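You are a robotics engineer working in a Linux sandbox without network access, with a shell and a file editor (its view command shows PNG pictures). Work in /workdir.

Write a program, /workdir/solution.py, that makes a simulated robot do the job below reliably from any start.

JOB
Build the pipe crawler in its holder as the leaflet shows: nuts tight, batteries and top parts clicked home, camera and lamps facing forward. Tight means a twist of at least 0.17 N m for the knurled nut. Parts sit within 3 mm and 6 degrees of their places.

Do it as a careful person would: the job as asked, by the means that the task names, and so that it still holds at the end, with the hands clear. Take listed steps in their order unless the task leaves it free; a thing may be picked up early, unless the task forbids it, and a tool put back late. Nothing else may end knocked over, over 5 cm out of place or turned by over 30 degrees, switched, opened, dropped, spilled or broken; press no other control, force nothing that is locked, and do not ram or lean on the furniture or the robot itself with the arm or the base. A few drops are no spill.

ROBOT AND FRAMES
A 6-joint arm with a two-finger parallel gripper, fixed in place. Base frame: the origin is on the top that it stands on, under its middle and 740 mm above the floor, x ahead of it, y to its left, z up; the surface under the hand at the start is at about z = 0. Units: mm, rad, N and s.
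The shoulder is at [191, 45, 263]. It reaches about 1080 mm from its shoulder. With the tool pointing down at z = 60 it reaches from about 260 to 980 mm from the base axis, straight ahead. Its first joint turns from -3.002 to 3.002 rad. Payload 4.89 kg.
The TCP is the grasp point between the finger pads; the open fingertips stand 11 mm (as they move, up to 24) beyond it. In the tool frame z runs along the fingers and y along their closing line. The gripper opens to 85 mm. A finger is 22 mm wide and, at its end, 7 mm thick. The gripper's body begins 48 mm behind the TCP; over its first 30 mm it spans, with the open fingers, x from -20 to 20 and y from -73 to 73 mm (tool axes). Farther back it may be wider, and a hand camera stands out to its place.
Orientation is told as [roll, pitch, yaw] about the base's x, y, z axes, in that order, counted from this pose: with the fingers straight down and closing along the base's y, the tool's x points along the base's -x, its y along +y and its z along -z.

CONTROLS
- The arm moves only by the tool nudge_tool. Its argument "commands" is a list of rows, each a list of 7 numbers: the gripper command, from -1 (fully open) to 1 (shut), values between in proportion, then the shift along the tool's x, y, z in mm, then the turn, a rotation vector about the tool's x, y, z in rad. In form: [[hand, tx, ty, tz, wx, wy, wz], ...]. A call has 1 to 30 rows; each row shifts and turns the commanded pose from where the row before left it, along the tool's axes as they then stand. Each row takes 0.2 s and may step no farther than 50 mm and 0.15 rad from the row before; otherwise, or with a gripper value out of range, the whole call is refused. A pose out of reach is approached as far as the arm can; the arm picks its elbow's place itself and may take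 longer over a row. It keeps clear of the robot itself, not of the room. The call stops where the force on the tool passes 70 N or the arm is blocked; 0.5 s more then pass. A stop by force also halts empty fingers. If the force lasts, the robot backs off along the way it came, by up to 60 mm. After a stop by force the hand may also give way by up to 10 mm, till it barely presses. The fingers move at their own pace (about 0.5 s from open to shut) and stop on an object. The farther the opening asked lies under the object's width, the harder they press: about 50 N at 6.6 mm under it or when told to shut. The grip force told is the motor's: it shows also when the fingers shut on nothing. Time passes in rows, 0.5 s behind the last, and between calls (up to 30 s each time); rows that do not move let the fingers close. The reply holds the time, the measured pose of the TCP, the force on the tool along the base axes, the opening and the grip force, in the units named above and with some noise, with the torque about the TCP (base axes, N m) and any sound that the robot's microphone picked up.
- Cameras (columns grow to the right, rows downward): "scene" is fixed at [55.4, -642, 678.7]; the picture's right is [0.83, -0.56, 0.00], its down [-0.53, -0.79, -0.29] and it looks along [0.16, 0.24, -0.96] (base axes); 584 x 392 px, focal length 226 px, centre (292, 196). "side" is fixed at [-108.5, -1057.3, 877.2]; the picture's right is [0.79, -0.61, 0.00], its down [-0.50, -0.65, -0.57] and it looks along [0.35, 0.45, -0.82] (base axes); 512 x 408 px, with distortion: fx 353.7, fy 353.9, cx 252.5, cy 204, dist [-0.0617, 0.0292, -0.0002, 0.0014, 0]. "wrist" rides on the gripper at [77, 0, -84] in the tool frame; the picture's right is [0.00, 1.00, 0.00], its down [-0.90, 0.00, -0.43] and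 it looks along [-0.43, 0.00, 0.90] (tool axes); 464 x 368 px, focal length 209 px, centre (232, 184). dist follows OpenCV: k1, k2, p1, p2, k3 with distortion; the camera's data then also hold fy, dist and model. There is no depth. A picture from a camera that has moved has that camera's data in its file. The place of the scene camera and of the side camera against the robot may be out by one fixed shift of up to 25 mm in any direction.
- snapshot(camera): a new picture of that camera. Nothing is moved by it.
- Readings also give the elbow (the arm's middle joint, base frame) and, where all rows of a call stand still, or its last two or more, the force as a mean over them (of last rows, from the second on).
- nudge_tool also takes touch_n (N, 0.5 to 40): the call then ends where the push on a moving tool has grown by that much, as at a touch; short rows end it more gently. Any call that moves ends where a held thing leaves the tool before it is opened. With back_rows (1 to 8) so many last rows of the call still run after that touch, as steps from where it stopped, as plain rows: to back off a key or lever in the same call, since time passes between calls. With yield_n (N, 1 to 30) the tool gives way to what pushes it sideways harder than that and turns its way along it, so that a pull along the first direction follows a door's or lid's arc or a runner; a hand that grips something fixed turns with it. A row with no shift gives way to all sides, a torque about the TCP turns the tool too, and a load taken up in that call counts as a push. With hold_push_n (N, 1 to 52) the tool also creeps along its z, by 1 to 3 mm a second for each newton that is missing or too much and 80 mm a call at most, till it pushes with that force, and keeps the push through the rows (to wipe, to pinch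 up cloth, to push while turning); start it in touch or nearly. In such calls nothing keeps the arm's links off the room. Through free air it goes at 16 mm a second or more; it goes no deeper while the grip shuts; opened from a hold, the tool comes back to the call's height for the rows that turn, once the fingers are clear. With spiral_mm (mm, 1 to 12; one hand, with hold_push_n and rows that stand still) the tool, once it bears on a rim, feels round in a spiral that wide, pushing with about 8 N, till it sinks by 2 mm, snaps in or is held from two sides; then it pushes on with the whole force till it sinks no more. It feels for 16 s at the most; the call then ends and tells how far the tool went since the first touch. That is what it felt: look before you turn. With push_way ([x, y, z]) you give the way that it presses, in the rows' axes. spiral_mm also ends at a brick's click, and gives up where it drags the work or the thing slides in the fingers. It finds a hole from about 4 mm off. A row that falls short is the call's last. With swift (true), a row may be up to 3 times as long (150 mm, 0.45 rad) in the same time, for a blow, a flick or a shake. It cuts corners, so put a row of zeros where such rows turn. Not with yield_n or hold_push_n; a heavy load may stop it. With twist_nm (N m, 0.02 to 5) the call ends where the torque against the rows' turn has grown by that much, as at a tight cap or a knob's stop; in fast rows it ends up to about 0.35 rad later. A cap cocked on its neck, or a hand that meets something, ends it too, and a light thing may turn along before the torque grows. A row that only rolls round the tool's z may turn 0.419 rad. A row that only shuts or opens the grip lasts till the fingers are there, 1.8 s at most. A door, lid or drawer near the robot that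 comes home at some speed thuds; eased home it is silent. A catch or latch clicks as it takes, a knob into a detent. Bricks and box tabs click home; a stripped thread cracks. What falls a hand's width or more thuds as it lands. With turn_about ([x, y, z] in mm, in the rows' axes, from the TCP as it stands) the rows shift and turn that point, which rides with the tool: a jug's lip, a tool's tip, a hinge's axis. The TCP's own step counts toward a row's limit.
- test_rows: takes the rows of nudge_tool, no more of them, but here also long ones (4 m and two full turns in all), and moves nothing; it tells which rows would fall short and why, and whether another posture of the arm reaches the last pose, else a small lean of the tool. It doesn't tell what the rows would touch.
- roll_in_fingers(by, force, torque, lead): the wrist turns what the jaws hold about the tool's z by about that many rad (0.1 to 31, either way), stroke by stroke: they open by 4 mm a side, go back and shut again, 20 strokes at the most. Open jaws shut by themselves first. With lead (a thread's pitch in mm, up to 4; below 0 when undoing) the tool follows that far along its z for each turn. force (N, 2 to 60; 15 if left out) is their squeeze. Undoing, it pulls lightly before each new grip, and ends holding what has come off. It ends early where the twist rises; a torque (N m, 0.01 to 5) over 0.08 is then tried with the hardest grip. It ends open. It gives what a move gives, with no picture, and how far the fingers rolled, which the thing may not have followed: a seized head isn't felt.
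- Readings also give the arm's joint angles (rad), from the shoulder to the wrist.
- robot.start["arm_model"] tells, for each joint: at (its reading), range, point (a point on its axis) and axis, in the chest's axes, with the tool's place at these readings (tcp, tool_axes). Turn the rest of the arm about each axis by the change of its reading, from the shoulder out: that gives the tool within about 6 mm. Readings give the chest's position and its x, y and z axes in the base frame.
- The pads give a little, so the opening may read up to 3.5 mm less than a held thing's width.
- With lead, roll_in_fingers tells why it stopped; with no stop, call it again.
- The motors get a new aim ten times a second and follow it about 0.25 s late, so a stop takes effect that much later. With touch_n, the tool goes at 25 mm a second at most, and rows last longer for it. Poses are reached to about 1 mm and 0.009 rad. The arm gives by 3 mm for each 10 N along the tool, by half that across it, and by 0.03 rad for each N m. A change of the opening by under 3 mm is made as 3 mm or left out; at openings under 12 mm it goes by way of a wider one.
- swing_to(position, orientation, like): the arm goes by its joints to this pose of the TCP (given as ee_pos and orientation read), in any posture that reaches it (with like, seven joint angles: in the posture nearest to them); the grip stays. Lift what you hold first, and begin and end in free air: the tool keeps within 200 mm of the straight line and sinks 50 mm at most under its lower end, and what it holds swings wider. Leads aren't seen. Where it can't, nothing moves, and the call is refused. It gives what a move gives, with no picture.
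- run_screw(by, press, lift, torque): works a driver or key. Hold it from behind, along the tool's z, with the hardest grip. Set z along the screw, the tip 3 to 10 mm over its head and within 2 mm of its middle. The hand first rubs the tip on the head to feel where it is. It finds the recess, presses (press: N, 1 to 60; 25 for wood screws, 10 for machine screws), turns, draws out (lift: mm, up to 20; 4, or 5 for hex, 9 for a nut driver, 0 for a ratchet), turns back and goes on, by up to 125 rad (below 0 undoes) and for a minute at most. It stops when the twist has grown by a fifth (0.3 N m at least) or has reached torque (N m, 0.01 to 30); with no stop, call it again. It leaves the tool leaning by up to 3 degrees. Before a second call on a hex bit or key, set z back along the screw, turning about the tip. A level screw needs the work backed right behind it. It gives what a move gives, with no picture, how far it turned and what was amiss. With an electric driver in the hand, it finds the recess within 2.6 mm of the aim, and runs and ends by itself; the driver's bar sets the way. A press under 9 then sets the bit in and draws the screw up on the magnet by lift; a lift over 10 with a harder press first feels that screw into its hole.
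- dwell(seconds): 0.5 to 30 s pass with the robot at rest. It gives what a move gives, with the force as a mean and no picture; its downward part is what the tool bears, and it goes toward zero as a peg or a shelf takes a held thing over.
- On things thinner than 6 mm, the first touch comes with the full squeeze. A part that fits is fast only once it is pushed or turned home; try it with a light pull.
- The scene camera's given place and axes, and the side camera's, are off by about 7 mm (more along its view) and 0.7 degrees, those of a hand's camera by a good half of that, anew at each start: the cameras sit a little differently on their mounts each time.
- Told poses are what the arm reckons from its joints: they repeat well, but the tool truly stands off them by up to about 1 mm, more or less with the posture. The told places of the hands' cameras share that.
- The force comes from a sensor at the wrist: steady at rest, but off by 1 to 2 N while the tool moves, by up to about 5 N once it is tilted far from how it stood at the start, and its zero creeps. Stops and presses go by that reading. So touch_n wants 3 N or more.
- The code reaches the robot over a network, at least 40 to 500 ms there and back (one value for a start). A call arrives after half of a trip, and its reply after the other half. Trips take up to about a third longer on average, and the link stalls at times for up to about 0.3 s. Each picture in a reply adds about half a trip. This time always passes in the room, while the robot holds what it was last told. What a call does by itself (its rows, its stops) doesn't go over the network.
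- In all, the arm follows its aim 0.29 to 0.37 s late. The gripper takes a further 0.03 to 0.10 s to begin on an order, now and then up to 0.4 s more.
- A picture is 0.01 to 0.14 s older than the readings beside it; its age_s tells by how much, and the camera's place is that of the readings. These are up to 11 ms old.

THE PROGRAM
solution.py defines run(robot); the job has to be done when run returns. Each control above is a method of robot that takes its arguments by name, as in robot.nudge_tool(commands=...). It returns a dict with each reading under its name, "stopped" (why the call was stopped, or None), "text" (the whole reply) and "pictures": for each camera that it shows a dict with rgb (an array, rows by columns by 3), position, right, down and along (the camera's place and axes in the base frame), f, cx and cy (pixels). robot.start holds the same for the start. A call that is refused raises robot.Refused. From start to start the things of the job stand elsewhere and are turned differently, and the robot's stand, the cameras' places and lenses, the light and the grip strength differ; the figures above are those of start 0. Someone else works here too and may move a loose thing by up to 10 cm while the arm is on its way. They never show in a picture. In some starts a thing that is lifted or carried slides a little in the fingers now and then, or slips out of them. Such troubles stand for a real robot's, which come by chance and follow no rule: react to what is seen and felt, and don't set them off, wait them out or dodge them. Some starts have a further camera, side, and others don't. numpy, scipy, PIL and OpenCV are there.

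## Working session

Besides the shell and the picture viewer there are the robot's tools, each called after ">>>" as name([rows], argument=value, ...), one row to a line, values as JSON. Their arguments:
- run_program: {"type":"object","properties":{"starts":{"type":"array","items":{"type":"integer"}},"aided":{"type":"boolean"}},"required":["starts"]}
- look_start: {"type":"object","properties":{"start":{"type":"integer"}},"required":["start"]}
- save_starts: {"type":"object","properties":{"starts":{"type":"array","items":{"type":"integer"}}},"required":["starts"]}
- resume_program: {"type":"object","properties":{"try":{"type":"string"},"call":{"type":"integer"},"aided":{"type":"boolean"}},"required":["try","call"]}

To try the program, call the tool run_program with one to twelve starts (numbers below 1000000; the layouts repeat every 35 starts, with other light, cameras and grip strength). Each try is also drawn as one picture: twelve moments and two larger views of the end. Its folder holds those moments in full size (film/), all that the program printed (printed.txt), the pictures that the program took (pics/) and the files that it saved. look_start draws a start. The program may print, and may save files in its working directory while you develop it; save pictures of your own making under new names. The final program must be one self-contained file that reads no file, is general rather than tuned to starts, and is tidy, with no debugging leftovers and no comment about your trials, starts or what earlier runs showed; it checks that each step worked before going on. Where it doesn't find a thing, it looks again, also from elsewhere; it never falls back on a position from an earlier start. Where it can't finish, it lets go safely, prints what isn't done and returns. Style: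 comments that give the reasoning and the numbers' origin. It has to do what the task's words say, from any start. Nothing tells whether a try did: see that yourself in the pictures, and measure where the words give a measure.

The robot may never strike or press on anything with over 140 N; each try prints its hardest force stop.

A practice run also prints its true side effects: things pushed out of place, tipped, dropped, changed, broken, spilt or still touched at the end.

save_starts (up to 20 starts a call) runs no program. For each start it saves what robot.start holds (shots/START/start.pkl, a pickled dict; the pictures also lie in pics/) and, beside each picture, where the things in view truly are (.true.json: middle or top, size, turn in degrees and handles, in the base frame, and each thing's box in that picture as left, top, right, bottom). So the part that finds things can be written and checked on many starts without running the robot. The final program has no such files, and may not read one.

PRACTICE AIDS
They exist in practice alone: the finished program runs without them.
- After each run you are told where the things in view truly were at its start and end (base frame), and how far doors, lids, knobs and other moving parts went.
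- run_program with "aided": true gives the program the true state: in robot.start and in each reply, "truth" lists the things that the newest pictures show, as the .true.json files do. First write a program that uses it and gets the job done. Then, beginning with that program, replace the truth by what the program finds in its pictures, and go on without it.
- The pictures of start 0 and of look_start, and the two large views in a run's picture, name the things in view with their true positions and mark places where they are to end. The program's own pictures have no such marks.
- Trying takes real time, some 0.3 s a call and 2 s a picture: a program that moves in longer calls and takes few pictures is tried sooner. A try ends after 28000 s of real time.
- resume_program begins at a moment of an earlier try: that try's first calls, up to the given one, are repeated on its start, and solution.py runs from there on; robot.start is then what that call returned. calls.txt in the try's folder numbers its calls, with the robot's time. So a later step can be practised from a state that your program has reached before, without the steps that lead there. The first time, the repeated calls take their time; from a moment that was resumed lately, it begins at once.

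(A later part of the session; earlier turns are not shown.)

```bash
cd /workdir/dev; cat src/35_fit.py src/40_find.py
```

```text
# ------------------------------------------------------------------- fitting shapes to pictures

# How far a pose may be out before a fit: shifts along and turns about x, y and z.
ON_TABLE = np.array([30, 30, 0.3, 0.01, 0.01, 0.5])
UPRIGHT = np.array([30, 30, 8, 0.01, 0.01, 0.5])
ANYHOW = np.array([30, 30, 30, 0.5, 0.5, 0.5])
MOUNTING = np.array([4, 4, 4, 0.008, 0.008, 0.008])         # as given for the hand camera


@functools.lru_cache(maxsize=None)
def gripper_shape(gap):
    """What the hand camera sees of the gripper, widened by 1.5 mm to take in its blurred rim."""
    solids = [*finger_solids(gap), box(24, 36, (-90, -50))]
    return Shape([(BLACK, (solid[:, None] + box(1.5, 1.5, 1.5)).reshape(-1, 3)) for solid in solids])


def screw(pose, motion, axes):
    """The pose, shifted along and turned about the axes of a frame."""
    return axes @ shift(*motion[:3]) @ turn(motion[3:]) @ inverse(axes) @ pose


def camera_pose(picture):
    pose = shift(*picture["position"])
    pose[:3, :3] = np.c_[picture["right"], picture["down"], picture["along"]]
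    return pose


class View:
    """A picture with its camera's pose, and the parts of the robot that may be in it."""

    def __init__(self, picture, error=np.eye(4), robot=()):
        self.told = camera_pose(picture)
        self.pose = self.told @ error
        self.robot = list(robot)
        self.rgb = picture["rgb"].astype(np.float32)
        self.size = np.array(self.rgb.shape[1::-1])
        # The given centre counts from the first pixel's corner, not from its middle.
        self.focal, self.centre = picture["f"], np.array([picture["cx"], picture["cy"]]) - 0.5

    @property
    def eye(self):
        return self.pose[:3, 3]

    def project(self, points):
        local = (points - self.eye) @ self.pose[:3, :3]
        return local[..., :2] / np.maximum(local[..., 2:], 1) * self.focal + self.centre

    def rays(self, pixels):
        """Through each pixel, one step of depth long."""
        return np.c_[(pixels - self.centre) / self.focal, np.ones(len(pixels))] @ self.pose[:3, :3].T

    def depth(self, points):
        return (points - self.eye) @ self.pose[:3, 2]

    def frames(self, pixels):
        return np.all((pixels > 2) & (pixels < self.size - 3), axis=-1)

    def passes(self, rays, thing):
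        """Which rays go through the ball round the thing."""
        ahead = thing.middle - self.eye
        return ahead @ ahead - np.maximum(unit(rays) @ ahead, 0) ** 2 < thing.shape.radius ** 2

    def nearest(self, pixels, things):
        """The depth at which each pixel meets the robot or one of the things."""
        rays, depth = self.rays(pixels), np.full(len(pixels), np.inf)
        for thing in [*self.robot, *things]:
            near = self.passes(rays, thing)
            if near.any():
                depth[near] = np.minimum(depth[near], thing.hit(self.eye, rays[near])[0])
        return depth

    def sees(self, points, things=()):
        pixels = self.project(points)
        return self.frames(pixels) & (self.depth(points) > 20) & (self.depth(points) < self.nearest(pixels, things))

    @staticmethod
    def sample(image, pixels):
        """The image's values at an array of (column, row) pairs, with two leading axes."""
        return cv2.remap(image, pixels.astype(np.float32), None, cv2.INTER_LINEAR, borderMode=cv2.BORDER_REPLICATE)

    def edges(self, thing, reach, others):
        """Pairs points of the thing's outline with the picture's edges up to reach pixels away.

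        Gives the points, the change of their pixel across the edge for each mm that they move,
        how many pixels they miss the edge by, and how sure that edge is (0 to 1).
        """
        mm_per_pixel = np.linalg.norm(thing.middle - self.eye) / self.focal
        points, ways = thing.shape.outline(apply(inverse(thing.pose), self.eye),
                                           max(2 * mm_per_pixel, thing.shape.radius / 30))
        points, ways = apply(thing.pose, points), ways @ thing.pose[:3, :3].T
        seen = self.sees(points, others)
        if not seen.any():
            return np.zeros((0, 3)), np.zeros((0, 3)), np.zeros(0), np.zeros(0)
        points, pixels = points[seen], self.project(points[seen])
        along = unit(self.project(points + 0.1 * ways[seen]) - pixels)
        across = along[:, ::-1] * (1, -1)
        steps = np.arange(-reach - 1, reach + 1.01, 0.25)
        line = pixels[:, None] + steps[:, None] * across[:, None]
        profile = sum(self.sample(self.rgb, line + k * along[:, None]) for k in (-1, 0, 1)) / 3
        contrast = np.linalg.norm(profile[:, 6:] - profile[:, :-6], axis=2)
        before, here, after = contrast[:, :-2], contrast[:, 1:-1], contrast[:, 2:]
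        # A strong edge wins, but only up to a point: a nearer one of fair contrast goes first.
        merit = np.sqrt(here) * (here >= after) * (here > before) * np.exp(-(steps[4:-4] / reach) ** 2)
        best = np.arange(len(points)), merit.argmax(1)
        misses = steps[4:-4][best[1]] + (before - after)[best] / 8 / np.minimum(
            (before - 2 * here + after)[best], -1e-3)
        slopes = np.c_[across * self.focal, -(across * (pixels - self.centre)).sum(1)] @ self.pose[:3, :3].T
        sureness = ramp(here[best], 6, 20) * (merit[best] > 0)
        return points, slopes / self.depth(points)[:, None], np.clip(misses, -reach, reach), sureness


def fit(thing, views, slack=ON_TABLE, others=(), reaches=(4, 2.5, 1.5, 1.5), mounting=None):
    """Moves the thing till its outline lies on the pictures' edges; gives the share that does.

    With a mounting slack, the camera's place on the hand is corrected along with it.
    """
    axes = shift(*thing.middle)
    prior = np.r_[slack, np.full(6, 1e-6) if mounting is None else mounting] ** -2.0
    moved, share = np.zeros(12), 0.0
    for reach in reaches:
        rows = [np.zeros((0, 15))]
        for view in views:
            points, slopes, misses, sureness = view.edges(thing, reach, others)
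            rates = [np.c_[slopes @ at[:3, :3], np.cross(points - at[:3, 3], slopes) @ at[:3, :3]]
                     for at in (axes, view.pose)]
            # Neighbouring points err alike, by about half a pixel: a view counts as 40 points at most.
            rows.append(np.c_[rates[0], -rates[1], misses, sureness, 4 * sureness * 40 / max(len(points), 40)])
        rows = np.vstack(rows)
        if len(rows) < 8:
            return 0.0
        rates, (misses, sureness, weights), step = rows[:, :12], rows[:, 12:].T, np.zeros(12)
        for width in (reach, reach / 2, reach / 3):
            weighted = rates.T * weights / (1 + ((misses - rates @ step) / width) ** 2) ** 2
            step = np.linalg.solve(weighted @ rates + np.diag(prior), weighted @ misses - prior * moved)
        moved += step
        thing.pose, axes = screw(thing.pose, step[:6], axes), shift(*axes[:3, :3] @ step[:3]) @ axes
        if mounting is not None:
            for view in views:
                view.pose = screw(view.pose, step[6:], view.pose)
        share = np.mean(sureness * np.exp(-(misses - rates @ step) ** 2))
    return share


# ------------------------------------------------------------------------------- finding things

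# A pixel's tone is the logarithm of its brightness, of red over green and of green over blue, each
# taken against the bench in the same picture: that cancels the light and the camera's colour cast.
# The ranges hold some 95 % of each material's pixels in sample pictures of the kit.
TONES = np.array([[1 / 3, 1, 0], [1 / 3, -1, 1], [1 / 3, 0, -1]], np.float32)
PALETTE = {BLACK: ((-9, -0.9), (-0.12, 0.16), (-0.32, 0.4)),
           METAL: ((-0.9, 9), (-0.1, 0.06), (-0.22, -0.02)),
           YELLOW: ((-0.95, 9), (0.05, 0.3), (0.33, 9)),
           ORANGE: ((-9, 9), (0.4, 0.72), (0.22, 0.9)),
           RED: ((-9, 9), (0.62, 9), (-0.25, 0.12)),
           GREEN: ((-1.5, 0), (-0.5, -0.2), (-0.14, 0.12)),
           BLUE: ((-9, -0.25), (-0.7, -0.12), (-9, -0.42)),
           PRINT: ((0, 9), (-0.35, -0.08), (-0.48, -0.22)),
           PAPER: ((-0.3, 9), (-0.09, 0.02), (-0.16, -0.06)),
           BENCH: ((-0.65, 0.35), (-0.035, 0.045), (-0.03, 0.04))}
BEIGE = np.array([0.075, 0.15])     # the bench's own two ratios; a colour cast shifts them by up to 0.07


class ColourView(View):
    """A view that knows how well each pixel agrees with each colour, from 0 to 1."""

    def __init__(self, picture, work, error=np.eye(4), robot=(), things=()):
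        super().__init__(picture, error, robot)
        self.layers = {}
        tones = np.log(cv2.GaussianBlur(self.rgb, (0, 0), 0.6) + 12) @ TONES    # 12 damps the grain in the dark
        tones -= self.bench_tone(tones, work, things)
        tones[..., 2] += 0.065 * np.clip(tones[..., 0], -0.8, 0.4)              # shade is a little yellower
        self.colours = np.zeros((len(PALETTE), *tones.shape[:2]), np.float32)
        for colour, ranges in PALETTE.items():
            low, high = np.array(ranges, np.float32).T
            blur = np.float32((0.2, 0.03, 0.03) if colour in (BENCH, PAPER) else (0.2, 0.07, 0.07))
            self.colours[colour] = np.exp(-(((tones - np.clip(tones, low, high)) / blur) ** 2).sum(-1))
        self.colours[:BENCH] *= 1 - self.colours[BENCH]
        self.colours[PAPER] = np.delete(self.colours, (METAL, BENCH), 0).max(0)  # with the kit printed on it
        self.strange = 1 - cv2.dilate(self.colours[BENCH], np.ones((5, 5)))      # colours bleed by 2 pixels

    def pixel_grid(self, step):
        return np.mgrid[:self.size[1]:step, :self.size[0]:step][::-1].transpose(1, 2, 0)

    def bench_tone(self, tones, work, things):
        """The commonest beige among the pixels that may show the table round the work."""
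        pixels, tones = self.pixel_grid(5).reshape(-1, 2), tones[::5, ::5].reshape(-1, 3)
        rays = self.rays(pixels)
        spots = self.eye - rays * self.eye[2] / np.minimum(rays[:, 2:], -0.01)
        weights = (np.exp(-((spots - work) ** 2).sum(1) / 400 ** 2 - ((tones[:, 1:] - BEIGE) ** 2).sum(1) / 0.1 ** 2)
                   * np.isinf(self.nearest(pixels, things)) * ramp(tones[:, 0], 3.7, 4.3) + 1e-12)
        counts, *bins = np.histogram2d(*tones[:, 1:].T, 60, np.c_[BEIGE - 0.15, BEIGE + 0.15], weights=weights)
        peak = np.unravel_index(cv2.GaussianBlur(counts, (0, 0), 3).argmax(), counts.shape)
        weights *= np.exp(-((tones[:, 1:] - (bins[0][peak[0]], bins[1][peak[1]])) ** 2).sum(1) / 0.03 ** 2) + 1e-12
        return np.average(tones, axis=0, weights=weights).astype(np.float32)

    def known(self, things):
        """The depth and colour of the robot and these things, at every second pixel."""
        grid = self.pixel_grid(2)
        depth, colour = np.full(grid.shape[:2], np.inf, np.float32), np.full(grid.shape[:2], -1)
        for thing in [*self.robot, *things]:
            key = thing.shape, thing.pose.tobytes()
            if key not in self.layers:
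                rays = self.rays(grid.reshape(-1, 2))
                near = np.flatnonzero(self.passes(rays, thing))
                layer = np.full((len(rays), 2), 1e6, np.float32)
                layer[near] = np.transpose(thing.hit(self.eye, rays[near]))
                layer[np.isinf(layer[:, 0])] = 1e6
                # One cell more all round takes in the blurred rim.
                layer = layer.reshape(grid.shape)
                layer = np.where(layer < 1e6, layer, cv2.erode(layer, np.ones((3, 3))))
                covered = np.nonzero(layer[..., 0] < 1e6)
                self.layers[key] = covered, *layer[covered].T
            covered, depths, colours = self.layers[key]
            colour[covered] = np.where(depths < depth[covered], colours, colour[covered])
            depth[covered] = np.minimum(depths, depth[covered])
        return depth, colour

    def tell(self, points, colours, known):
        """How well each point shows its colour, how strange it looks, and whether the picture can tell.

        It can't where a known thing hides the point, or lies behind it and may look the same.
        """
        pixels = self.project(points)
        column, row = np.moveaxis(np.clip(pixels + 0.5, 0, self.size - 1).astype(int), -1, 0)
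        depth, behind = self.depth(points), known[1][row // 2, column // 2]
        telling = (self.frames(pixels) & (depth > 20) & (depth < known[0][row // 2, column // 2])
                   & (behind != colours) & (behind != PAPER) & ((behind != METAL) | (colours != BLACK)))
        strange = self.strange[row, column] * (behind < 0)
        return self.colours[colours, row, column] * telling, strange * telling, telling

    def samples(self, thing, count=400):
        """Points all over the thing as it shows from here and in a ring round it, with its colours."""
        ahead = thing.middle - self.eye
        plane = frame(thing.pose[:3, np.abs(ahead @ thing.pose[:3, :3] / np.ptp(thing.shape.points, axis=0)).argmin()],
                      ahead, self.eye)
        corners = apply(inverse(plane) @ thing.pose, thing.shape.points)
        corners = corners[:, :2] / np.maximum(corners[:, 2:], 0.3 * np.linalg.norm(ahead))
        low, high = corners.min(0), corners.max(0)
        cell = np.sqrt((high - low).prod() / count)
        ring = round(np.sqrt(count) / 10)
        grid = np.meshgrid(*[np.arange(a - (ring - 0.5) * cell, b + ring * cell, cell) for a, b in zip(low, high)], 1)
        rays = np.concatenate(grid, axis=-1) @ plane[:3, :3].T
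        layer = np.transpose(thing.hit(self.eye, rays.reshape(-1, 3))).reshape(*rays.shape[:2], 2)
        inside = np.isfinite(layer[..., 0])
        layer = np.where(inside[..., None], layer, 1e6).astype(np.float32)
        for _ in range(ring):
            layer = np.where(layer < 1e6, layer, cv2.erode(layer, np.ones((3, 3))))
        used = layer[..., 0] < 1e6
        return self.eye + rays[used] * layer[used][:, :1], layer[used][:, 1].astype(int), inside[used]


Match = collections.namedtuple("Match", "score pose")
NO_MATCH, NO_SHIFT = Match(0.0, None), np.zeros((1, 3))
# A thing that is there scores 0.55 to 0.9, a look-alike under 0.5 as a rule, bare bench under 0.2.
ABSENT, FAINT, LIKELY, CERTAIN = 0.08, 0.35, 0.52, 0.68
SCATTER = 0.04      # by how much one reading of the pictures has to beat a likelier one
UNUSUAL = 0.03      # what a reading loses for an unlikely side up: under the scatter, so it only breaks ties


def best_of(matches):
    return max(matches, key=lambda match: match.score, default=NO_MATCH)


def ranked(matches, least):
    return sorted((match for match in matches if match.score > least), key=lambda match: -match.score)


def shifts_within(span, step, rising=False):
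    """A level disc of shifts, or a ball."""
    steps = np.arange(-round(span / step), round(span / step) + 1) * step
    shifts = np.array(list(itertools.product(steps, steps, steps if rising else [0])))
    return shifts[np.linalg.norm(shifts, axis=1) < span + step / 2]


class Search:
    """Looks for shapes in some views, among the things that are already known."""

    def __init__(self, views, others, on_bench=True):
        self.views, self.others, self.on_bench = views, others, on_bench
        self.known = {view: view.known(others) for view in views}

    def likeness(self, thing, views, shifts=NO_SHIFT, count=400):
        """For each shift of the thing: how well its colours fill its outline, less how far they spill over.

        A rim that is neither bench nor a known thing counts as half a spill: that rules out the floor.
        The tenth of a view that the sums start from drags a mostly hidden thing down.
        """
        filled, seen, spilt, seen_round = np.array([[0], [0.1], [0.05], [0.1]]) * np.ones(len(shifts))
        for view in views:
            points, colours, inside = view.samples(thing, count)
            agrees, strange, telling = view.tell(points + shifts[:, None], colours, self.known[view])
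            body, rim = [cells / max(cells.sum(), 1) for cells in (inside, ~inside)]
            filled += agrees @ body
            seen += telling @ body
            spilt += np.maximum(agrees, strange * self.on_bench / 2) @ rim
            seen_round += telling @ rim
        return filled / seen - spilt / seen_round

    def shown(self, thing, view, shifts=NO_SHIFT):
        """The share of the thing on which the view can tell."""
        points, colours, inside = view.samples(thing)
        return view.tell(points + shifts[:, None], colours, self.known[view])[2][:, inside].mean()

    def seeds(self, shape, around, reach, count, heights):
        """The points within reach of a place at which a patch of the shape's colour and size stands out most.

        Things on the floor make such patches too, but they are seen only from afar, and with no bench round them.
        """
        steps = np.arange(-reach - 3 * shape.radius, reach + 3 * shape.radius, shape.radius / 8)
        peaks = []
        for height in heights:
            points = np.concatenate(np.meshgrid(around[0] + steps, around[1] + steps, height), axis=-1)
            sums = np.zeros((*points.shape[:2], 3), np.float32)
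            for view in self.views:
                told = np.max([view.tell(points, colour, self.known[view]) for colour in shape.main_colours], axis=0)
                nearness = 300 / np.linalg.norm(points - view.eye, axis=-1, keepdims=True)
                sums += np.dstack(told) * nearness ** 4
            (filled, _, seen), (spilt, strange, seen_round) = [
                cv2.split(cv2.GaussianBlur(sums, (0, 0), width)) for width in (3, 8)]
            patch = filled / (seen + seen_round / 5 + 1e-3) - spilt / (seen_round + 1e-3)
            trust = (seen_round - strange * self.on_bench) / (seen_round + seen_round.max() / 10 + 1e-3)
            tops = ((patch == cv2.dilate(patch, np.ones((9, 9)))) & (patch > 0.04)
                    & (np.linalg.norm(points[..., :2] - around[:2], axis=-1) < reach))
            peaks += zip((patch * trust)[tops], points[tops])
        seeds = []
        for _, point in sorted(peaks, key=lambda peak: -peak[0]):
            if len(seeds) < count and all(np.linalg.norm(point - seed) > shape.radius for seed in seeds):
                seeds.append(point)
        return seeds

    def fits_in(self, thing):
        return not any(thing.overlaps(other) for other in self.others if isinstance(other, Part))

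    def bears(self, thing):
        """Whether the table or a known thing holds it up, to within the 5 mm that a fit may be out."""
        lowest = apply(thing.pose, thing.shape.points)[:, 2].min()
        skin = apply(thing.pose, lattice(box(*zip(thing.shape.low, thing.shape.high)), 6))
        return lowest > -5 and (lowest < 5 or any(other.clearance(skin).min() < 5 for other in self.others))

    def best(self, shape, poses, span, step, slack=ON_TABLE, doubt=lambda pose: 0):
        """The Match that explains the views best, among these poses shifted by up to span."""
        if not self.views:
            return NO_MATCH
        coarse, fine = [shifts_within(*sizes, slack is ANYHOW) for sizes in ((span, step), (0.7 * step, step / 3))]
        first = Thing(shape, poses[0])
        away = {view: np.linalg.norm(first.middle - view.eye) for view in self.views}
        merit = {view: self.shown(first, view, coarse) / away[view] for view in self.views}
        views = [view for view in sorted(merit, key=merit.get)[-3:] if merit[view] >= max(merit.values()) / 2]
        for shifts in (coarse, fine):
            scores = [self.likeness(Thing(shape, pose), views, shifts) - doubt(pose) for pose in poses]
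            rough = ranked((Match(row.max(), shift(*shifts[row.argmax()]) @ pose)
                            for row, pose in zip(scores, poses)), -np.inf)
            poses = [match.pose for match in rough[:50]]
        reach = max(3, *[step / 2 * view.focal / away[view] for view in views])
        found, tried = [], []
        for score, pose in rough:
            if len(tried) < 12 and score > max(0.1, rough[0].score - 0.15) and all(
                    angle_between(pose, other) > 0.6 for other in tried):
                tried.append(pose)
                thing = Thing(shape, pose)
                share = fit(thing, views, slack, others=self.others, reaches=np.geomspace(reach, 1.5, 5))
                likeness = self.likeness(thing, views, count=1600)[0]
                if self.fits_in(thing) and (slack is not ANYHOW or self.bears(thing)):
                    found.append(Match((2 * likeness + share) / 3 - doubt(pose), thing.pose))
        return best_of(found)

    def upright(self, shape, around, reach, count):
        """Matches of a long thing that stands on the table and looks the same from both ends."""
        turns = [turn(yaw * DEG * Z) for yaw in range(0, 180, 9)]
        return [self.best(shape, [shift(*seed[:2]) @ turned for turned in turns], shape.radius / 2, shape.radius / 10)
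                for seed in self.seeds(shape, around, reach, count, [1.2 * shape.middle[2]])]

    def at(self, kind, place):
        """The best Match of a part that rests on the table about this place, likeliest on its usual face."""
        poses = [shift(*place[:2]) @ turn(yaw * Z) @ kind.resting(up) for up in kind.ups for yaw in kind.yaws(up)]
        return self.best(kind.shape, poses, 0.8 * kind.shape.radius, kind.shape.radius / 6,
                         doubt=lambda pose: UNUSUAL * (pose[2, :3] @ kind.ups[0] < 0.9))

    def near(self, kind, around, reach, count):
        """Matches of a part on the table, at the likeliest places within reach of a point."""
        height = 1.3 * apply(kind.resting(kind.ups[0]), kind.shape.middle)[2]
        return [self.at(kind, seed) for seed in self.seeds(kind.shape, around, reach, count, [height])]

    def anyhow(self, kind, around, reach):
        """The best Match of a part that may lean or lie on something. It takes views from several sides."""
        shape, centred = kind.shape, shift(*-kind.shape.middle)
        poses = kind.attitudes @ centred
        match = best_of(self.best(shape, shift(*seed) @ poses, 0.6 * shape.radius, shape.radius / 5, ANYHOW)
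                        for seed in self.seeds(shape, around, reach, 3, range(15, 130, 15)))
        if match.pose is not None:
            # A half turn leaves most outlines nearly as they are. What fell upright seldom ends on its head.
            flips = [match.pose @ inverse(centred) @ turn(np.pi * axis) @ centred for axis in (0 * X, X, Y, Z)]
            match = self.best(shape, flips, 8, 2, ANYHOW, doubt=lambda pose: UNUSUAL * (pose[2, 2] < -0.5))
        return match if match.pose is None else match._replace(pose=kind.plainest(match.pose))
```

```bash
cd /workdir/dev; cat src/58_look.py src/60_job.py
```

```text
# -------------------------------------------------------------------------------- looking round

# Places in the hull's frame, in a ring: from 230 mm above them the camera covers the work area twice.
RING = [(-135, 130), (-380, 130), (-380, -160), (-135, -160), (135, -160), (380, -160), (380, 130), (135, 130)]
PART_HEIGHT = 55    # of the antenna when it stands; only the wheels are a little higher


def calibrated(guess, views):
    """The share of the hull's outline that fits, its pose, and the camera's error on the hand.

    Each view shows the hull shifted by that error, which turns with the hand; so views from
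    several sides tell the two apart. That gets the fit near enough to settle on the right edges.
    """
    guesses = [guess @ turn(yaw * DEG * Z) for yaw in range(-3, 4)]
    matches = [Search([view], []).best(HULL_IN_HOLDER, guesses, 21, 3, UPRIGHT) for view in views]
    seen = [(view, match.pose[:3, 3]) for view, match in zip(views, matches) if match.score > LIKELY]
    if len(seen) < 3:
        return 0.0, guess, np.eye(4)
    rates = np.vstack([np.c_[X, Y, -view.pose[:3, :3]] for view, _ in seen])
    x, y, *error = np.linalg.lstsq(rates, np.concatenate([place for _, place in seen]), rcond=None)[0]
    for view in views:
        view.pose = view.pose @ shift(*error)
    hull = Thing(HULL, frame(best_of(matches).pose[:3, 1], Z, (x, y, 0)))
    share = fit(hull, views, reaches=(4, 3, 2, 1.5, 1.5), mounting=MOUNTING)
    return share, hull.pose, inverse(views[0].told) @ views[0].pose


class Lookout:
    """Takes the hand camera about, and keeps the planner's idea of the table up to date."""

    def __init__(self, robot):
        self.robot, self.hand, self.arm = robot, Hand(robot), Arm(robot.start)
        self.plan = Planner(self.arm, self.hand.pose)
        self.crawler = self.plan.crawler
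        self.work = self.hand.pose[:3, 3] * (1, 1, 0)       # the middle of the work, as far as known
        self.camera_error = np.eye(4)

    def travel(self, pose, part=None, grasp=None):
        """Through free air, with the part in the fingers or else with them wide open."""
        goal = self.arm.solve(pose)
        if goal is None:
            raise Setback("out of reach")
        if part is None:
            self.hand.opening = 85
        load = NO_LOAD if part is None else load_balls(part.shape, grasp)
        self.hand.go(*self.plan.route(self.hand.joints, goal, max(self.hand.gap, self.hand.opening), load, part), pose)

    def view(self, picture, error=np.eye(4)):
        robot = [Thing(gripper_shape(round(self.hand.gap)), self.hand.pose), Thing(STAND, np.eye(4))]
        return ColourView(picture, self.work, error, robot, self.plan.things())

    def look(self):
        return self.view(self.robot.snapshot(camera="wrist")["pictures"]["wrist"], self.camera_error)

    def look_from(self, poses):
        """The views from those of the tool poses that the hand can get to."""
        views = []
        for pose in poses:
            if pose is not None:
                with contextlib.suppress(Setback):
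                    self.travel(pose)
                    views.append(self.look())
        return views

    def look_round(self, point, away, sides):
        """Views of a point from several sides, beginning with the one that the camera is on."""
        facings = [apply(turn(2 * np.pi * k / sides * Z), self.hand.pose[:3, 0]) for k in range(sides)]
        return self.look_from([self.plan.viewpoint(point, away, facing) for facing in facings])

    def sweep(self, facing=None):
        """Views of the whole work area."""
        return self.look_from(self.plan.viewpoint(apply(self.crawler.pose, np.array([x, y, 0])), 230, facing)
                              for x, y in RING)

    # ------------------------------------------------------------------------ the first survey

    def survey(self):
        self.find_hull()
        self.find_surroundings()
        self.calibrate()
        self.plan.visited += [apply(self.crawler.pose, np.array([x, y, 0])) for x, y in RING]
        self.plan.loose = [Part(kind) for kind, _ in STEPS]
        for facing in (None, unit(self.work)):
            if any(part.pose is None for part in self.plan.loose):
                self.name_parts(self.sweep(facing), self.plan.loose)
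        self.plan.on_table += [part.middle for part in self.plan.loose if part.pose is not None]

    def find_hull(self):
        """The fixed camera suggests where the hull is, else the hand's; a look from above decides."""
        def overviews():
            yield self.view(self.robot.start["pictures"]["scene"])
            for way in (X, Y, -X, -Y):
                yield from self.look_from([self.plan.viewpoint(self.work + 80 * way, 400, -way)])

        for overview in overviews():
            guesses = ranked(Search([overview], []).upright(HULL_IN_HOLDER, self.work, 550, 6), FAINT)
            self.hand.go(shift(z=max(0, self.plan.clutter + 75 - self.hand.pose[2, 3])) @ self.hand.pose)
            for guess in guesses[:2]:
                place = guess.pose[:3, 3]
                self.plan.visited.append(place)
                for view in self.look_from([self.plan.viewpoint(place, 340)]):
                    match = best_of(Search([view], []).upright(HULL_IN_HOLDER, place, 120, 2))
                    if match.score > LIKELY:
                        self.crawler.pose, self.work = match.pose, match.pose[:3, 3]
                        self.plan.on_table = list(apply(match.pose, np.vstack([np.zeros(3), box(250, 230, 0)])))
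                        return
                self.plan.visited.pop()
        raise Impasse("the hull is nowhere to be seen")

    def find_surroundings(self):
        """The leaflet stands behind the work, and the crawler faces to its right as it does on the leaflet."""
        hull, views = self.crawler.pose, []
        places = [hull @ turn(half * np.pi * Z) @ shift(y=200) @ turn(yaw * DEG * Z)
                  for half in (0, 1) for yaw in range(-12, 13, 6)]
        for height in (self.plan.clutter + 70, self.plan.clutter + 150):
            # The camera sees 48 degrees to each side; leaning by 20 more takes in the leaflet's top.
            above = hull @ shift(z=height)
            views += self.look_from(above @ turn(side * lean * DEG * X) @ frame(side * Y, -Z, np.zeros(3))
                                    for side in BOTH for lean in (-20, 20))
            search = Search(views, self.plan.things(), on_bench=False)
            leaflet = best_of(search.best(LEAFLET, poses, 380, 20) for poses in (places[:5], places[5:]))
            if leaflet.score > LIKELY:
                break
        if leaflet.score < FAINT:
            raise Impasse("the leaflet is nowhere to be seen")
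        if apply(inverse(hull), leaflet.pose[:3, 3])[1] < 0:
            self.crawler.pose = hull @ turn(np.pi * Z)
        self.plan.fixed.append(Thing(LEAFLET, leaflet.pose))
        bins = ranked(Search(views, self.plan.things(), on_bench=False).upright(BIN, self.work, 900, 2), FAINT)
        self.plan.fixed += [Thing(WALL, leaflet.pose), *[Thing(BIN, match.pose) for match in bins[:1]]]
        self.plan.clutter = PART_HEIGHT

    def calibrate(self):
        """Finds the hull's exact pose and the camera's true place on the hand together."""
        for away in (120, 160, 140):
            views = self.look_round(self.work + HULL_TOP * Z, away, 4)
            share, pose, error = calibrated(self.crawler.pose, views)
            if share > 0.5:
                self.crawler.pose, self.camera_error = pose, error
                return
        raise Impasse("the hull can't be measured")

    def name_parts(self, views, parts):
        """Shares out the matches, the clearest first: a motor's black side would also pass for a lamp.

        Two like parts that lie close show as one patch; the second shows once the first is known.
        """
        for _ in range(3):
            missing = collections.Counter(part.kind for part in parts if part.pose is None)
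            search = Search(views, self.plan.things())
            offers = [(match, kind) for kind, count in missing.items()
                      for match in ranked(search.near(kind, self.work, 650, count + 3), LIKELY)]
            for match, kind in sorted(offers, key=lambda offer: -offer[0].score):
                part = next((part for part in parts if part.kind is kind and part.pose is None), None)
                if part and not any(Thing(kind.shape, match.pose).overlaps(thing) for thing in self.plan.things()):
                    part.pose = match.pose
            if not offers:
                return

    # ----------------------------------------------------------------------------- single parts

    def search_for(self, part, views):
        """A like part that is fitted already counts as one of its own, so that it isn't taken for this one."""
        fitted = [piece for piece in self.plan.pieces() if piece.kind is part.kind]
        return Search(views, self.plan.things(part) + fitted)

    def locate(self, part, least, margin):
        """Measures the part from where the hand is; tells whether it scores that much.

        A reading other than the expected one has to be better by the margin.
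        """
        def doubt(pose):
            return margin / 2 * (angle_between(pose, part.pose) > 1 and not stands(pose))

        search, poses = self.search_for(part, [self.look()]), [part.pose]
        if len(part.kind.twins) == 1:
            # Only a lens or a peg tells its front from its back, and it would fit either way round.
            # So once it stands, this look, the closest, decides between the two without favour.
            poses.append(part.pose @ turn(np.pi * Z))
        expected, other = search.best(part.shape, poses, 8, 2, doubt=doubt), search.at(part.kind, part.middle)
        match = other if other.score > max(LIKELY, expected.score + margin) else expected
        if match.score < LIKELY:
            # Bright metal takes on the colours round it, but keeps its edges.
            outline = Thing(part.shape, part.pose)
            match = best_of([match, Match(fit(outline, search.views, others=search.others), outline.pose)])
        if match.score > least:
            part.pose = match.pose
        return match.score > least

    def study(self, part, place, reach):
        """The best Match about a place, from close by and from three sides."""
        search = self.search_for(part, self.look_round(place, 70 + reach, 3))
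        match = best_of(search.near(part.kind, place, reach, 2))
        if match.score < CERTAIN:
            leaning = search.anyhow(part.kind, place, reach)
            match = leaning if leaning.score > match.score + 2 * SCATTER else match
        return match

    def follow_others(self, views):
        """A part that falls may knock others away. Those that no longer show in their places are sought anew."""
        moved = []
        for part in self.plan.loose:
            if part.pose is not None:
                search = Search(views, self.plan.things(part))
                seeing = [view for view in views if search.shown(part, view) > 0.7]
                if seeing and search.likeness(part, seeing, shifts_within(8, 2)).max() < ABSENT:
                    part.lose(part.middle)
                    moved.append(part)
        self.name_parts(views, moved)

    def leads(self, part):
        """Places at which a lost part may be, each with a reach: ever farther from where it last was."""
        def likeliest(views, around, reach):
            self.follow_others(views)
            search = self.search_for(part, views)
            seeds = search.seeds(part.shape, around, reach, 5, (part.shape.radius / 2, COVER_TOP))
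            return [(seed, 60) for seed in sorted(seeds, key=lambda seed: -search.at(part.kind, seed).score)[:2]]

        if part.last_place is not None:
            yield from likeliest(self.look_round(part.last_place * (1, 1, 0), 230, 2), part.last_place, 260)
        for side in BOTH:
            yield apply(self.crawler.pose, np.array([side * STUD_X, 0, HULL_TOP])), 110
        for facing in (None, unit(self.work)):
            yield from likeliest(self.sweep(facing), self.work, 750)

    def find(self, part):
        """Looks for a part that is lost."""
        best = NO_MATCH
        for place, reach in self.leads(part):
            best = best_of([best, self.study(part, place, reach)])
            if best.score > LIKELY:
                break
        if best.score < FAINT:
            raise Impasse(f"the {part.kind.name} is nowhere to be seen")
        part.pose = best.pose


# -------------------------------------------------------------------------------------- the job

NUT_TORQUE = 0.25       # N m: half as much again as the 0.17 asked for, against the sensor's error
NUT_LEAD = 1.0          # mm a turn, as on an M6 stud
CLICK_FORCE = 50        # the stiffest push fit takes 45 N
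LEVEL_FORCE = 35        # at the fingertips' edge that is 0.4 N m against a catch's friction
SLIDE = 8               # mm that a part may slide down in the fingers before a look is sure to show it
SPIRALS = (3, 6)        # mm: the first covers the errors of sight and arm, the second a shifted grip
IN_HOLDER = np.array([1, 1, 0.3, 0.002, 0.002, 0.01])       # the play of hull and cover
IN_SEAT = np.array([2, 2, 3, 0.05, 0.05, 0.1])


class Builder(Lookout):
    """Takes the parts to their seats, step by step."""

    # ---------------------------------------------------------------------- taking and leaving

    def approach(self, part, next_move):
        """Goes to the stand-off for the part's next move, till a look from there bears it out."""
        least = LIKELY
        for looks in range(1, 9):
            if part.pose is None:
                self.find(part)
                least = FAINT
            move = next_move()
            if move is None:
                return None
            start, goal = [pose @ move.grasp.tool for pose in (move.source, move.target)]
            try:
                self.plan.route(self.arm.solve(corridor(start)[0]), self.arm.solve(corridor(goal)[0]),
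                                move.grasp.width, load_balls(part.shape, move.grasp), part)
                self.travel(corridor(start)[0])
            except Setback:
                self.plan.barred.append(start)
                continue
            planned = part.pose
            if move.lodged:
                return move
            # The margin grows, or looks from two sides might overrule each other for ever.
            if not self.locate(part, least, looks * SCATTER):
                part.lose(part.middle)
                continue
            source = part.pose @ inverse(planned) @ move.source
            if (distance(source, move.source) < 15 and angle_between(source, move.source) < 0.3
                    and self.plan.passable(part, source, move.grasp, 1.5, -np.inf)):
                return move._replace(source=source)
        raise Setback("no look bears out where it is")

    def take(self, move):
        hand, (top, low, end) = self.hand, corridor(move.source @ move.grasp.tool)
        hand.opening = move.grasp.opening
        self.plan.barred.append(end)        # till it has worked out
        blocked = hand.feel(top, low, end) and distance(hand.pose, end) > 3
        # The pads give by up to 3.5 mm; any other gap means other faces or a corner between them.
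        if blocked or not hand.clasp() or not -3.5 < hand.gap - move.grasp.width < 4 + move.grasp.play:
            hand.grip(move.grasp.opening)
            raise Setback("something is in the way" if blocked else "the fingers missed it")
        self.plan.barred.pop()
        if not move.lodged:
            hand.withdraw()

    def carry(self, part, move):
        """Takes the part to the stand-off over its target; gives the move as a look from there corrects it.

        The part may have slid down in the fingers on the way, and the crawler in its holder.
        """
        self.travel(corridor(move.target @ move.grasp.tool)[0], part, move.grasp)
        views, held = [self.look()], self.hand.pose @ inverse(move.grasp.tool)
        search = Search(views, self.plan.things(part), on_bench=False)
        scores = [search.likeness(Thing(part.shape, shift(z=-slid) @ held), views, count=900)[0] for slid in range(20)]
        if max(scores) > max(LIKELY, max(scores[:SLIDE // 2]) + SCATTER):
            held = shift(z=-np.argmax(scores)) @ held
            move = move._replace(grasp=move.grasp._replace(tool=inverse(held) @ self.hand.pose))
        if move.seat is None:
            return move
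        in_crawler = inverse(self.crawler.pose) @ move.target
        self.measure_crawler(views, [Thing(part.shape, held)])
        return move._replace(target=self.crawler.pose @ in_crawler)

    def let_go(self, opening):
        self.hand.grip(opening)
        self.hand.withdraw()

    def set_down(self, part, move):
        hand, end = self.hand, move.target @ move.grasp.tool
        self.plan.barred.append(end)        # till it has worked out
        if hand.feel(corridor(end)[1], shift(z=SLIDE + 2) @ end):
            raise Setback("the spot is not free")
        hand.touch(shift(z=-SLIDE - 2) @ end)
        self.plan.barred.pop()
        self.let_go(min(move.grasp.opening, hand.gap + 16))
        part.pose = move.target

    def rake(self, part, move):
        hand, (top, low, start) = self.hand, corridor(move.source @ move.grasp.tool)
        hand.grip(move.grasp.opening)
        self.plan.barred.append(start)      # no second go, should the part be left behind
        if hand.feel(top, low, start) or hand.feel(move.target @ move.grasp.tool):
            raise Setback("something is in the way")
        hand.withdraw()
        part.lose(hand.pose[:3, 3])         # it may have turned, or slid off to one side

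    def recover(self, part, move):
        """Ends with the hand empty and clear, and the part's pose in doubt."""
        hand = self.hand
        for _ in range(3):
            with contextlib.suppress(Setback):
                holding = hand.opening == 0 and hand.clasp()
                part.lose(hand.pose[:3, 3])
                hand.withdraw()
                if not holding:
                    return
                landing = next(self.plan.landings(part, move.source, move.grasp, move.target[2, :3]), None)
                if landing:
                    self.set_down(part, self.carry(part, landing))
                    part.lose(part.middle)
                    return
        self.put_away()

    def put_away(self):
        """Lowers whatever is in the fingers till it bears, lets go and draws back."""
        hand = self.hand
        with contextlib.suppress(Setback):
            if hand.opening == 0 and hand.clasp():
                hand.feel(shift(z=-hand.pose[2, 3]) @ hand.pose)
        with contextlib.suppress(Setback):
            self.let_go(hand.gap + 12)

    # --------------------------------------------------------------------------------- fitting

    def measure_crawler(self, views, others=()):
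        """Takes its pose from the cover once that is on, else from the hull: each has 1 mm of play."""
        pieces = self.plan.pieces()
        base = next((piece for piece in pieces if piece.shape is COVER), Thing(HULL, self.crawler.pose))
        expected, others = base.pose, [*others, *[piece for piece in pieces if piece is not base]]
        if fit(base, views, IN_HOLDER, others, reaches=(3, 2, 1.5)) > 0.5 and distance(base.pose, expected) < 3:
            self.crawler.pose = base.pose @ inverse(expected) @ self.crawler.pose

    def lower_in(self, end):
        """Tells whether the hand got all the way down. A push gets past a chamfer, a spiral past a rim."""
        hand = self.hand
        if hand.above(end) > 1:
            hand.press(10, 1 + hand.above(end) / 16)        # it creeps at 16 mm a second
        for spiral in SPIRALS:
            if hand.above(end) > SLIDE / 2:
                hand.press(12, spiral_mm=spiral)
        if hand.above(end) > SLIDE:
            raise Setback("it does not go in")
        return hand.above(end) < 1.5

    def click_in(self, end, entry, snaps):
        """Tells whether the catch was heard. The part is not let go of before it is engaged."""
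        hand = self.hand
        for spiral in SPIRALS:
            if hand.snaps == snaps:
                hand.press(CLICK_FORCE, spiral_mm=spiral)
        if hand.snaps == snaps:
            # One that is held at a slant slides off to the side; more force would only wedge it.
            engaged = hand.above(end) < entry - 2 and np.linalg.norm((hand.pose - end)[:2, 3]) < SPIRALS[-1]
            if not (engaged or hand.holds_fast()):
                raise Setback("it does not go in")
            hand.press(CLICK_FORCE + 2, 2)
        return hand.snaps > snaps

    def press_level(self, part):
        """Presses on the part's top with the shut fingertips: a catch may take at a slant, and keep it."""
        hand = self.hand
        top = part.pose @ shift(z=part.shape.high[2] + fingertip(0))
        over = frame(hand.pose[:3, 1], -Z, top[:3, 3] + 15 * Z)
        hand.grip(0)
        hand.go(over, step=25)
        if hand.touch(shift(z=-20) @ over):
            hand.press(LEVEL_FORCE, 2)
        hand.withdraw()
        hand.grip(85)

    def screw_on(self, end, entry, again):
        """Tells whether the nut came tight. One that has been tried before is first backed off."""
        hand = self.hand
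        if again:
            hand.roll(by=-4 * np.pi, force=40, lead=-NUT_LEAD)
            came_off = "come off" in hand.stopped
            if not hand.clasp() or came_off:
                raise Setback("its thread has not taken")
        # A nut drops 5 mm over the stud before its thread takes; till then it would fall off.
        on_stud = max(entry, hand.above(end)) - 3
        for spiral in SPIRALS:
            hand.press(8, spiral_mm=spiral)
            if hand.above(end) < on_stud:
                break
        else:
            raise Setback("it does not go on the stud")
        for _ in range(4):      # a call makes some three turns, and the stud has room for ten
            hand.roll(by=31, force=15, torque=NUT_TORQUE, lead=NUT_LEAD)
            if hand.stopped:
                break
        return "torque" in hand.stopped

    def in_seat(self, part, views, others):
        """Whether the views show the part within the job's 3 mm and 6 degrees, and 1 mm for the camera."""
        seen = Thing(part.shape, part.pose)
        return (fit(seen, views, IN_SEAT, others) > 0.45
                and distance(seen.pose, part.pose) < 4 and part.kind.askew(seen.pose, part.pose) < 6 * DEG)

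    def check_seat(self, part):
        """Tells whether it shows in its seat; if not, it has most likely stuck on the way in, still upright."""
        search = self.search_for(part, self.look_round(part.middle, 100, 2))
        if self.in_seat(part, search.views, search.others):
            return True
        poses = [shift(z=part.kind.entry / 2) @ part.pose @ turn((x, y, 0))
                 for x, y in itertools.product((0, -12 * DEG, 12 * DEG), repeat=2)]
        stuck = search.best(part.shape, poses, part.kind.entry / 2 + 5, 2.5, ANYHOW)
        if stuck.score < LIKELY:
            raise Setback("it is not in its seat")
        print(f"{part.kind.name}: it has stuck short of its seat")
        part.pose = stuck.pose
        return False

    def fit_in(self, part, move):
        hand, kind, snaps = self.hand, part.kind, self.hand.snaps
        end = move.target @ move.grasp.tool
        if not move.lodged and hand.feel(shift(z=kind.entry + SLIDE + 2) @ end):
            raise Setback("something is in the way over its seat")
        hand.touch(shift(z=-SLIDE / 2) @ end)
        if kind.joint == "weight":
            home = self.lower_in(end)
        elif kind.joint == "click":
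            # One that takes the full force in silence at the second go, too, may have been home already.
            home = self.click_in(end, kind.entry, snaps) or (move.lodged and hand.holds_fast())
        else:
            home = self.screw_on(end, kind.entry, move.lodged)
        part.pose = move.target
        # A catch proves the place; so does a second go, at which the part can't have slid in the grip.
        proven = home and (kind.joint == "click" or move.lodged)
        if proven:
            self.plan.fix(part, move.seat)
        self.let_go(move.grasp.width + 8)
        if proven and kind is HEADS:        # it alone has no broad base under it
            self.press_level(part)
        if not proven and self.check_seat(part) and (home or kind.joint == "weight"):
            self.plan.fix(part, move.seat)

    # ------------------------------------------------------------------------------- the steps

    def attempt(self, part, next_move):
        """Makes the part's next move, or recovers from trying to. Tells whether there was one."""
        move = None
        try:
            move = self.approach(part, next_move)
            if move is None:
                return False
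            if move.raked:
                self.rake(part, move)
            else:
                self.take(move)
                move = move if move.lodged else self.carry(part, move)
                (self.set_down if move.seat is None else self.fit_in)(part, move)
        except Setback as setback:
            print(f"{part.kind.name}: {setback}")
            if move is not None:
                self.recover(part, move)
        return True

    def move_aside(self, part):
        """Tells whether there was a way to. Where the part has got to must be known, to keep clear of it."""
        moved = self.attempt(part, lambda: self.plan.move_aside(part))
        if part.pose is None:
            self.find(part)
        return moved

    def make_room(self, axle):
        """The wheels reach out past the hull, so what lies there has to go before an axle comes."""
        for part in self.plan.loose * 3:
            if part is not axle and part.pose is not None and self.plan.hemmed_in(part):
                self.move_aside(part)

    def install(self, kind, seat):
        def trouble(part):
            if part.pose is None:
                return 1e4
            return 1e3 * turns_needed(kind.settled(part.pose)) + distance(part.pose, self.crawler.pose @ seat)

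        part = min((part for part in self.plan.loose if part.kind is kind), key=trouble)
        for _ in range(14):
            if kind is AXLES:
                self.make_room(part)
            if not self.attempt(part, lambda: self.plan.next_move(part, seat)):
                # No way to take it: a neighbour goes, else it is looked at anew; and what failed
                # before gets another chance.
                if not any(self.move_aside(other) for other in self.plan.neighbours(part)):
                    part.lose(part.middle)
                self.plan.barred.clear()
            if part not in self.plan.loose:
                return
        raise Impasse(f"giving up on the {kind.name}")

    def inspect(self):
        """A last look at the finished crawler. Motor and batteries are covered, and the head vouches for the mast."""
        views = self.look_round(self.work + COVER_TOP * Z, 150, 3)
        self.measure_crawler(views)
        hull, pieces = Thing(HULL_IN_HOLDER, self.crawler.pose), self.plan.pieces()
        for piece in pieces:
            others = [hull, *[other for other in pieces if other is not piece]]
            if piece.kind not in (MOTORS, BATTERIES, MASTS) and not self.in_seat(piece, views, others):
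                print(f"the {piece.kind.name} may have shifted in its seat")

    def build(self):
        self.survey()
        for kind, seat in STEPS:
            self.install(kind, seat)
        self.inspect()


def run(robot):
    builder = Builder(robot)
    try:
        builder.build()
        print("the crawler is built")
    except Exception as reason:     # whatever ends the job, the hand has to let go safely
        builder.put_away()
        print(f"{reason}; not fitted:", ", ".join(kind.name for kind, _ in STEPS[len(builder.plan.fitted):]))
```

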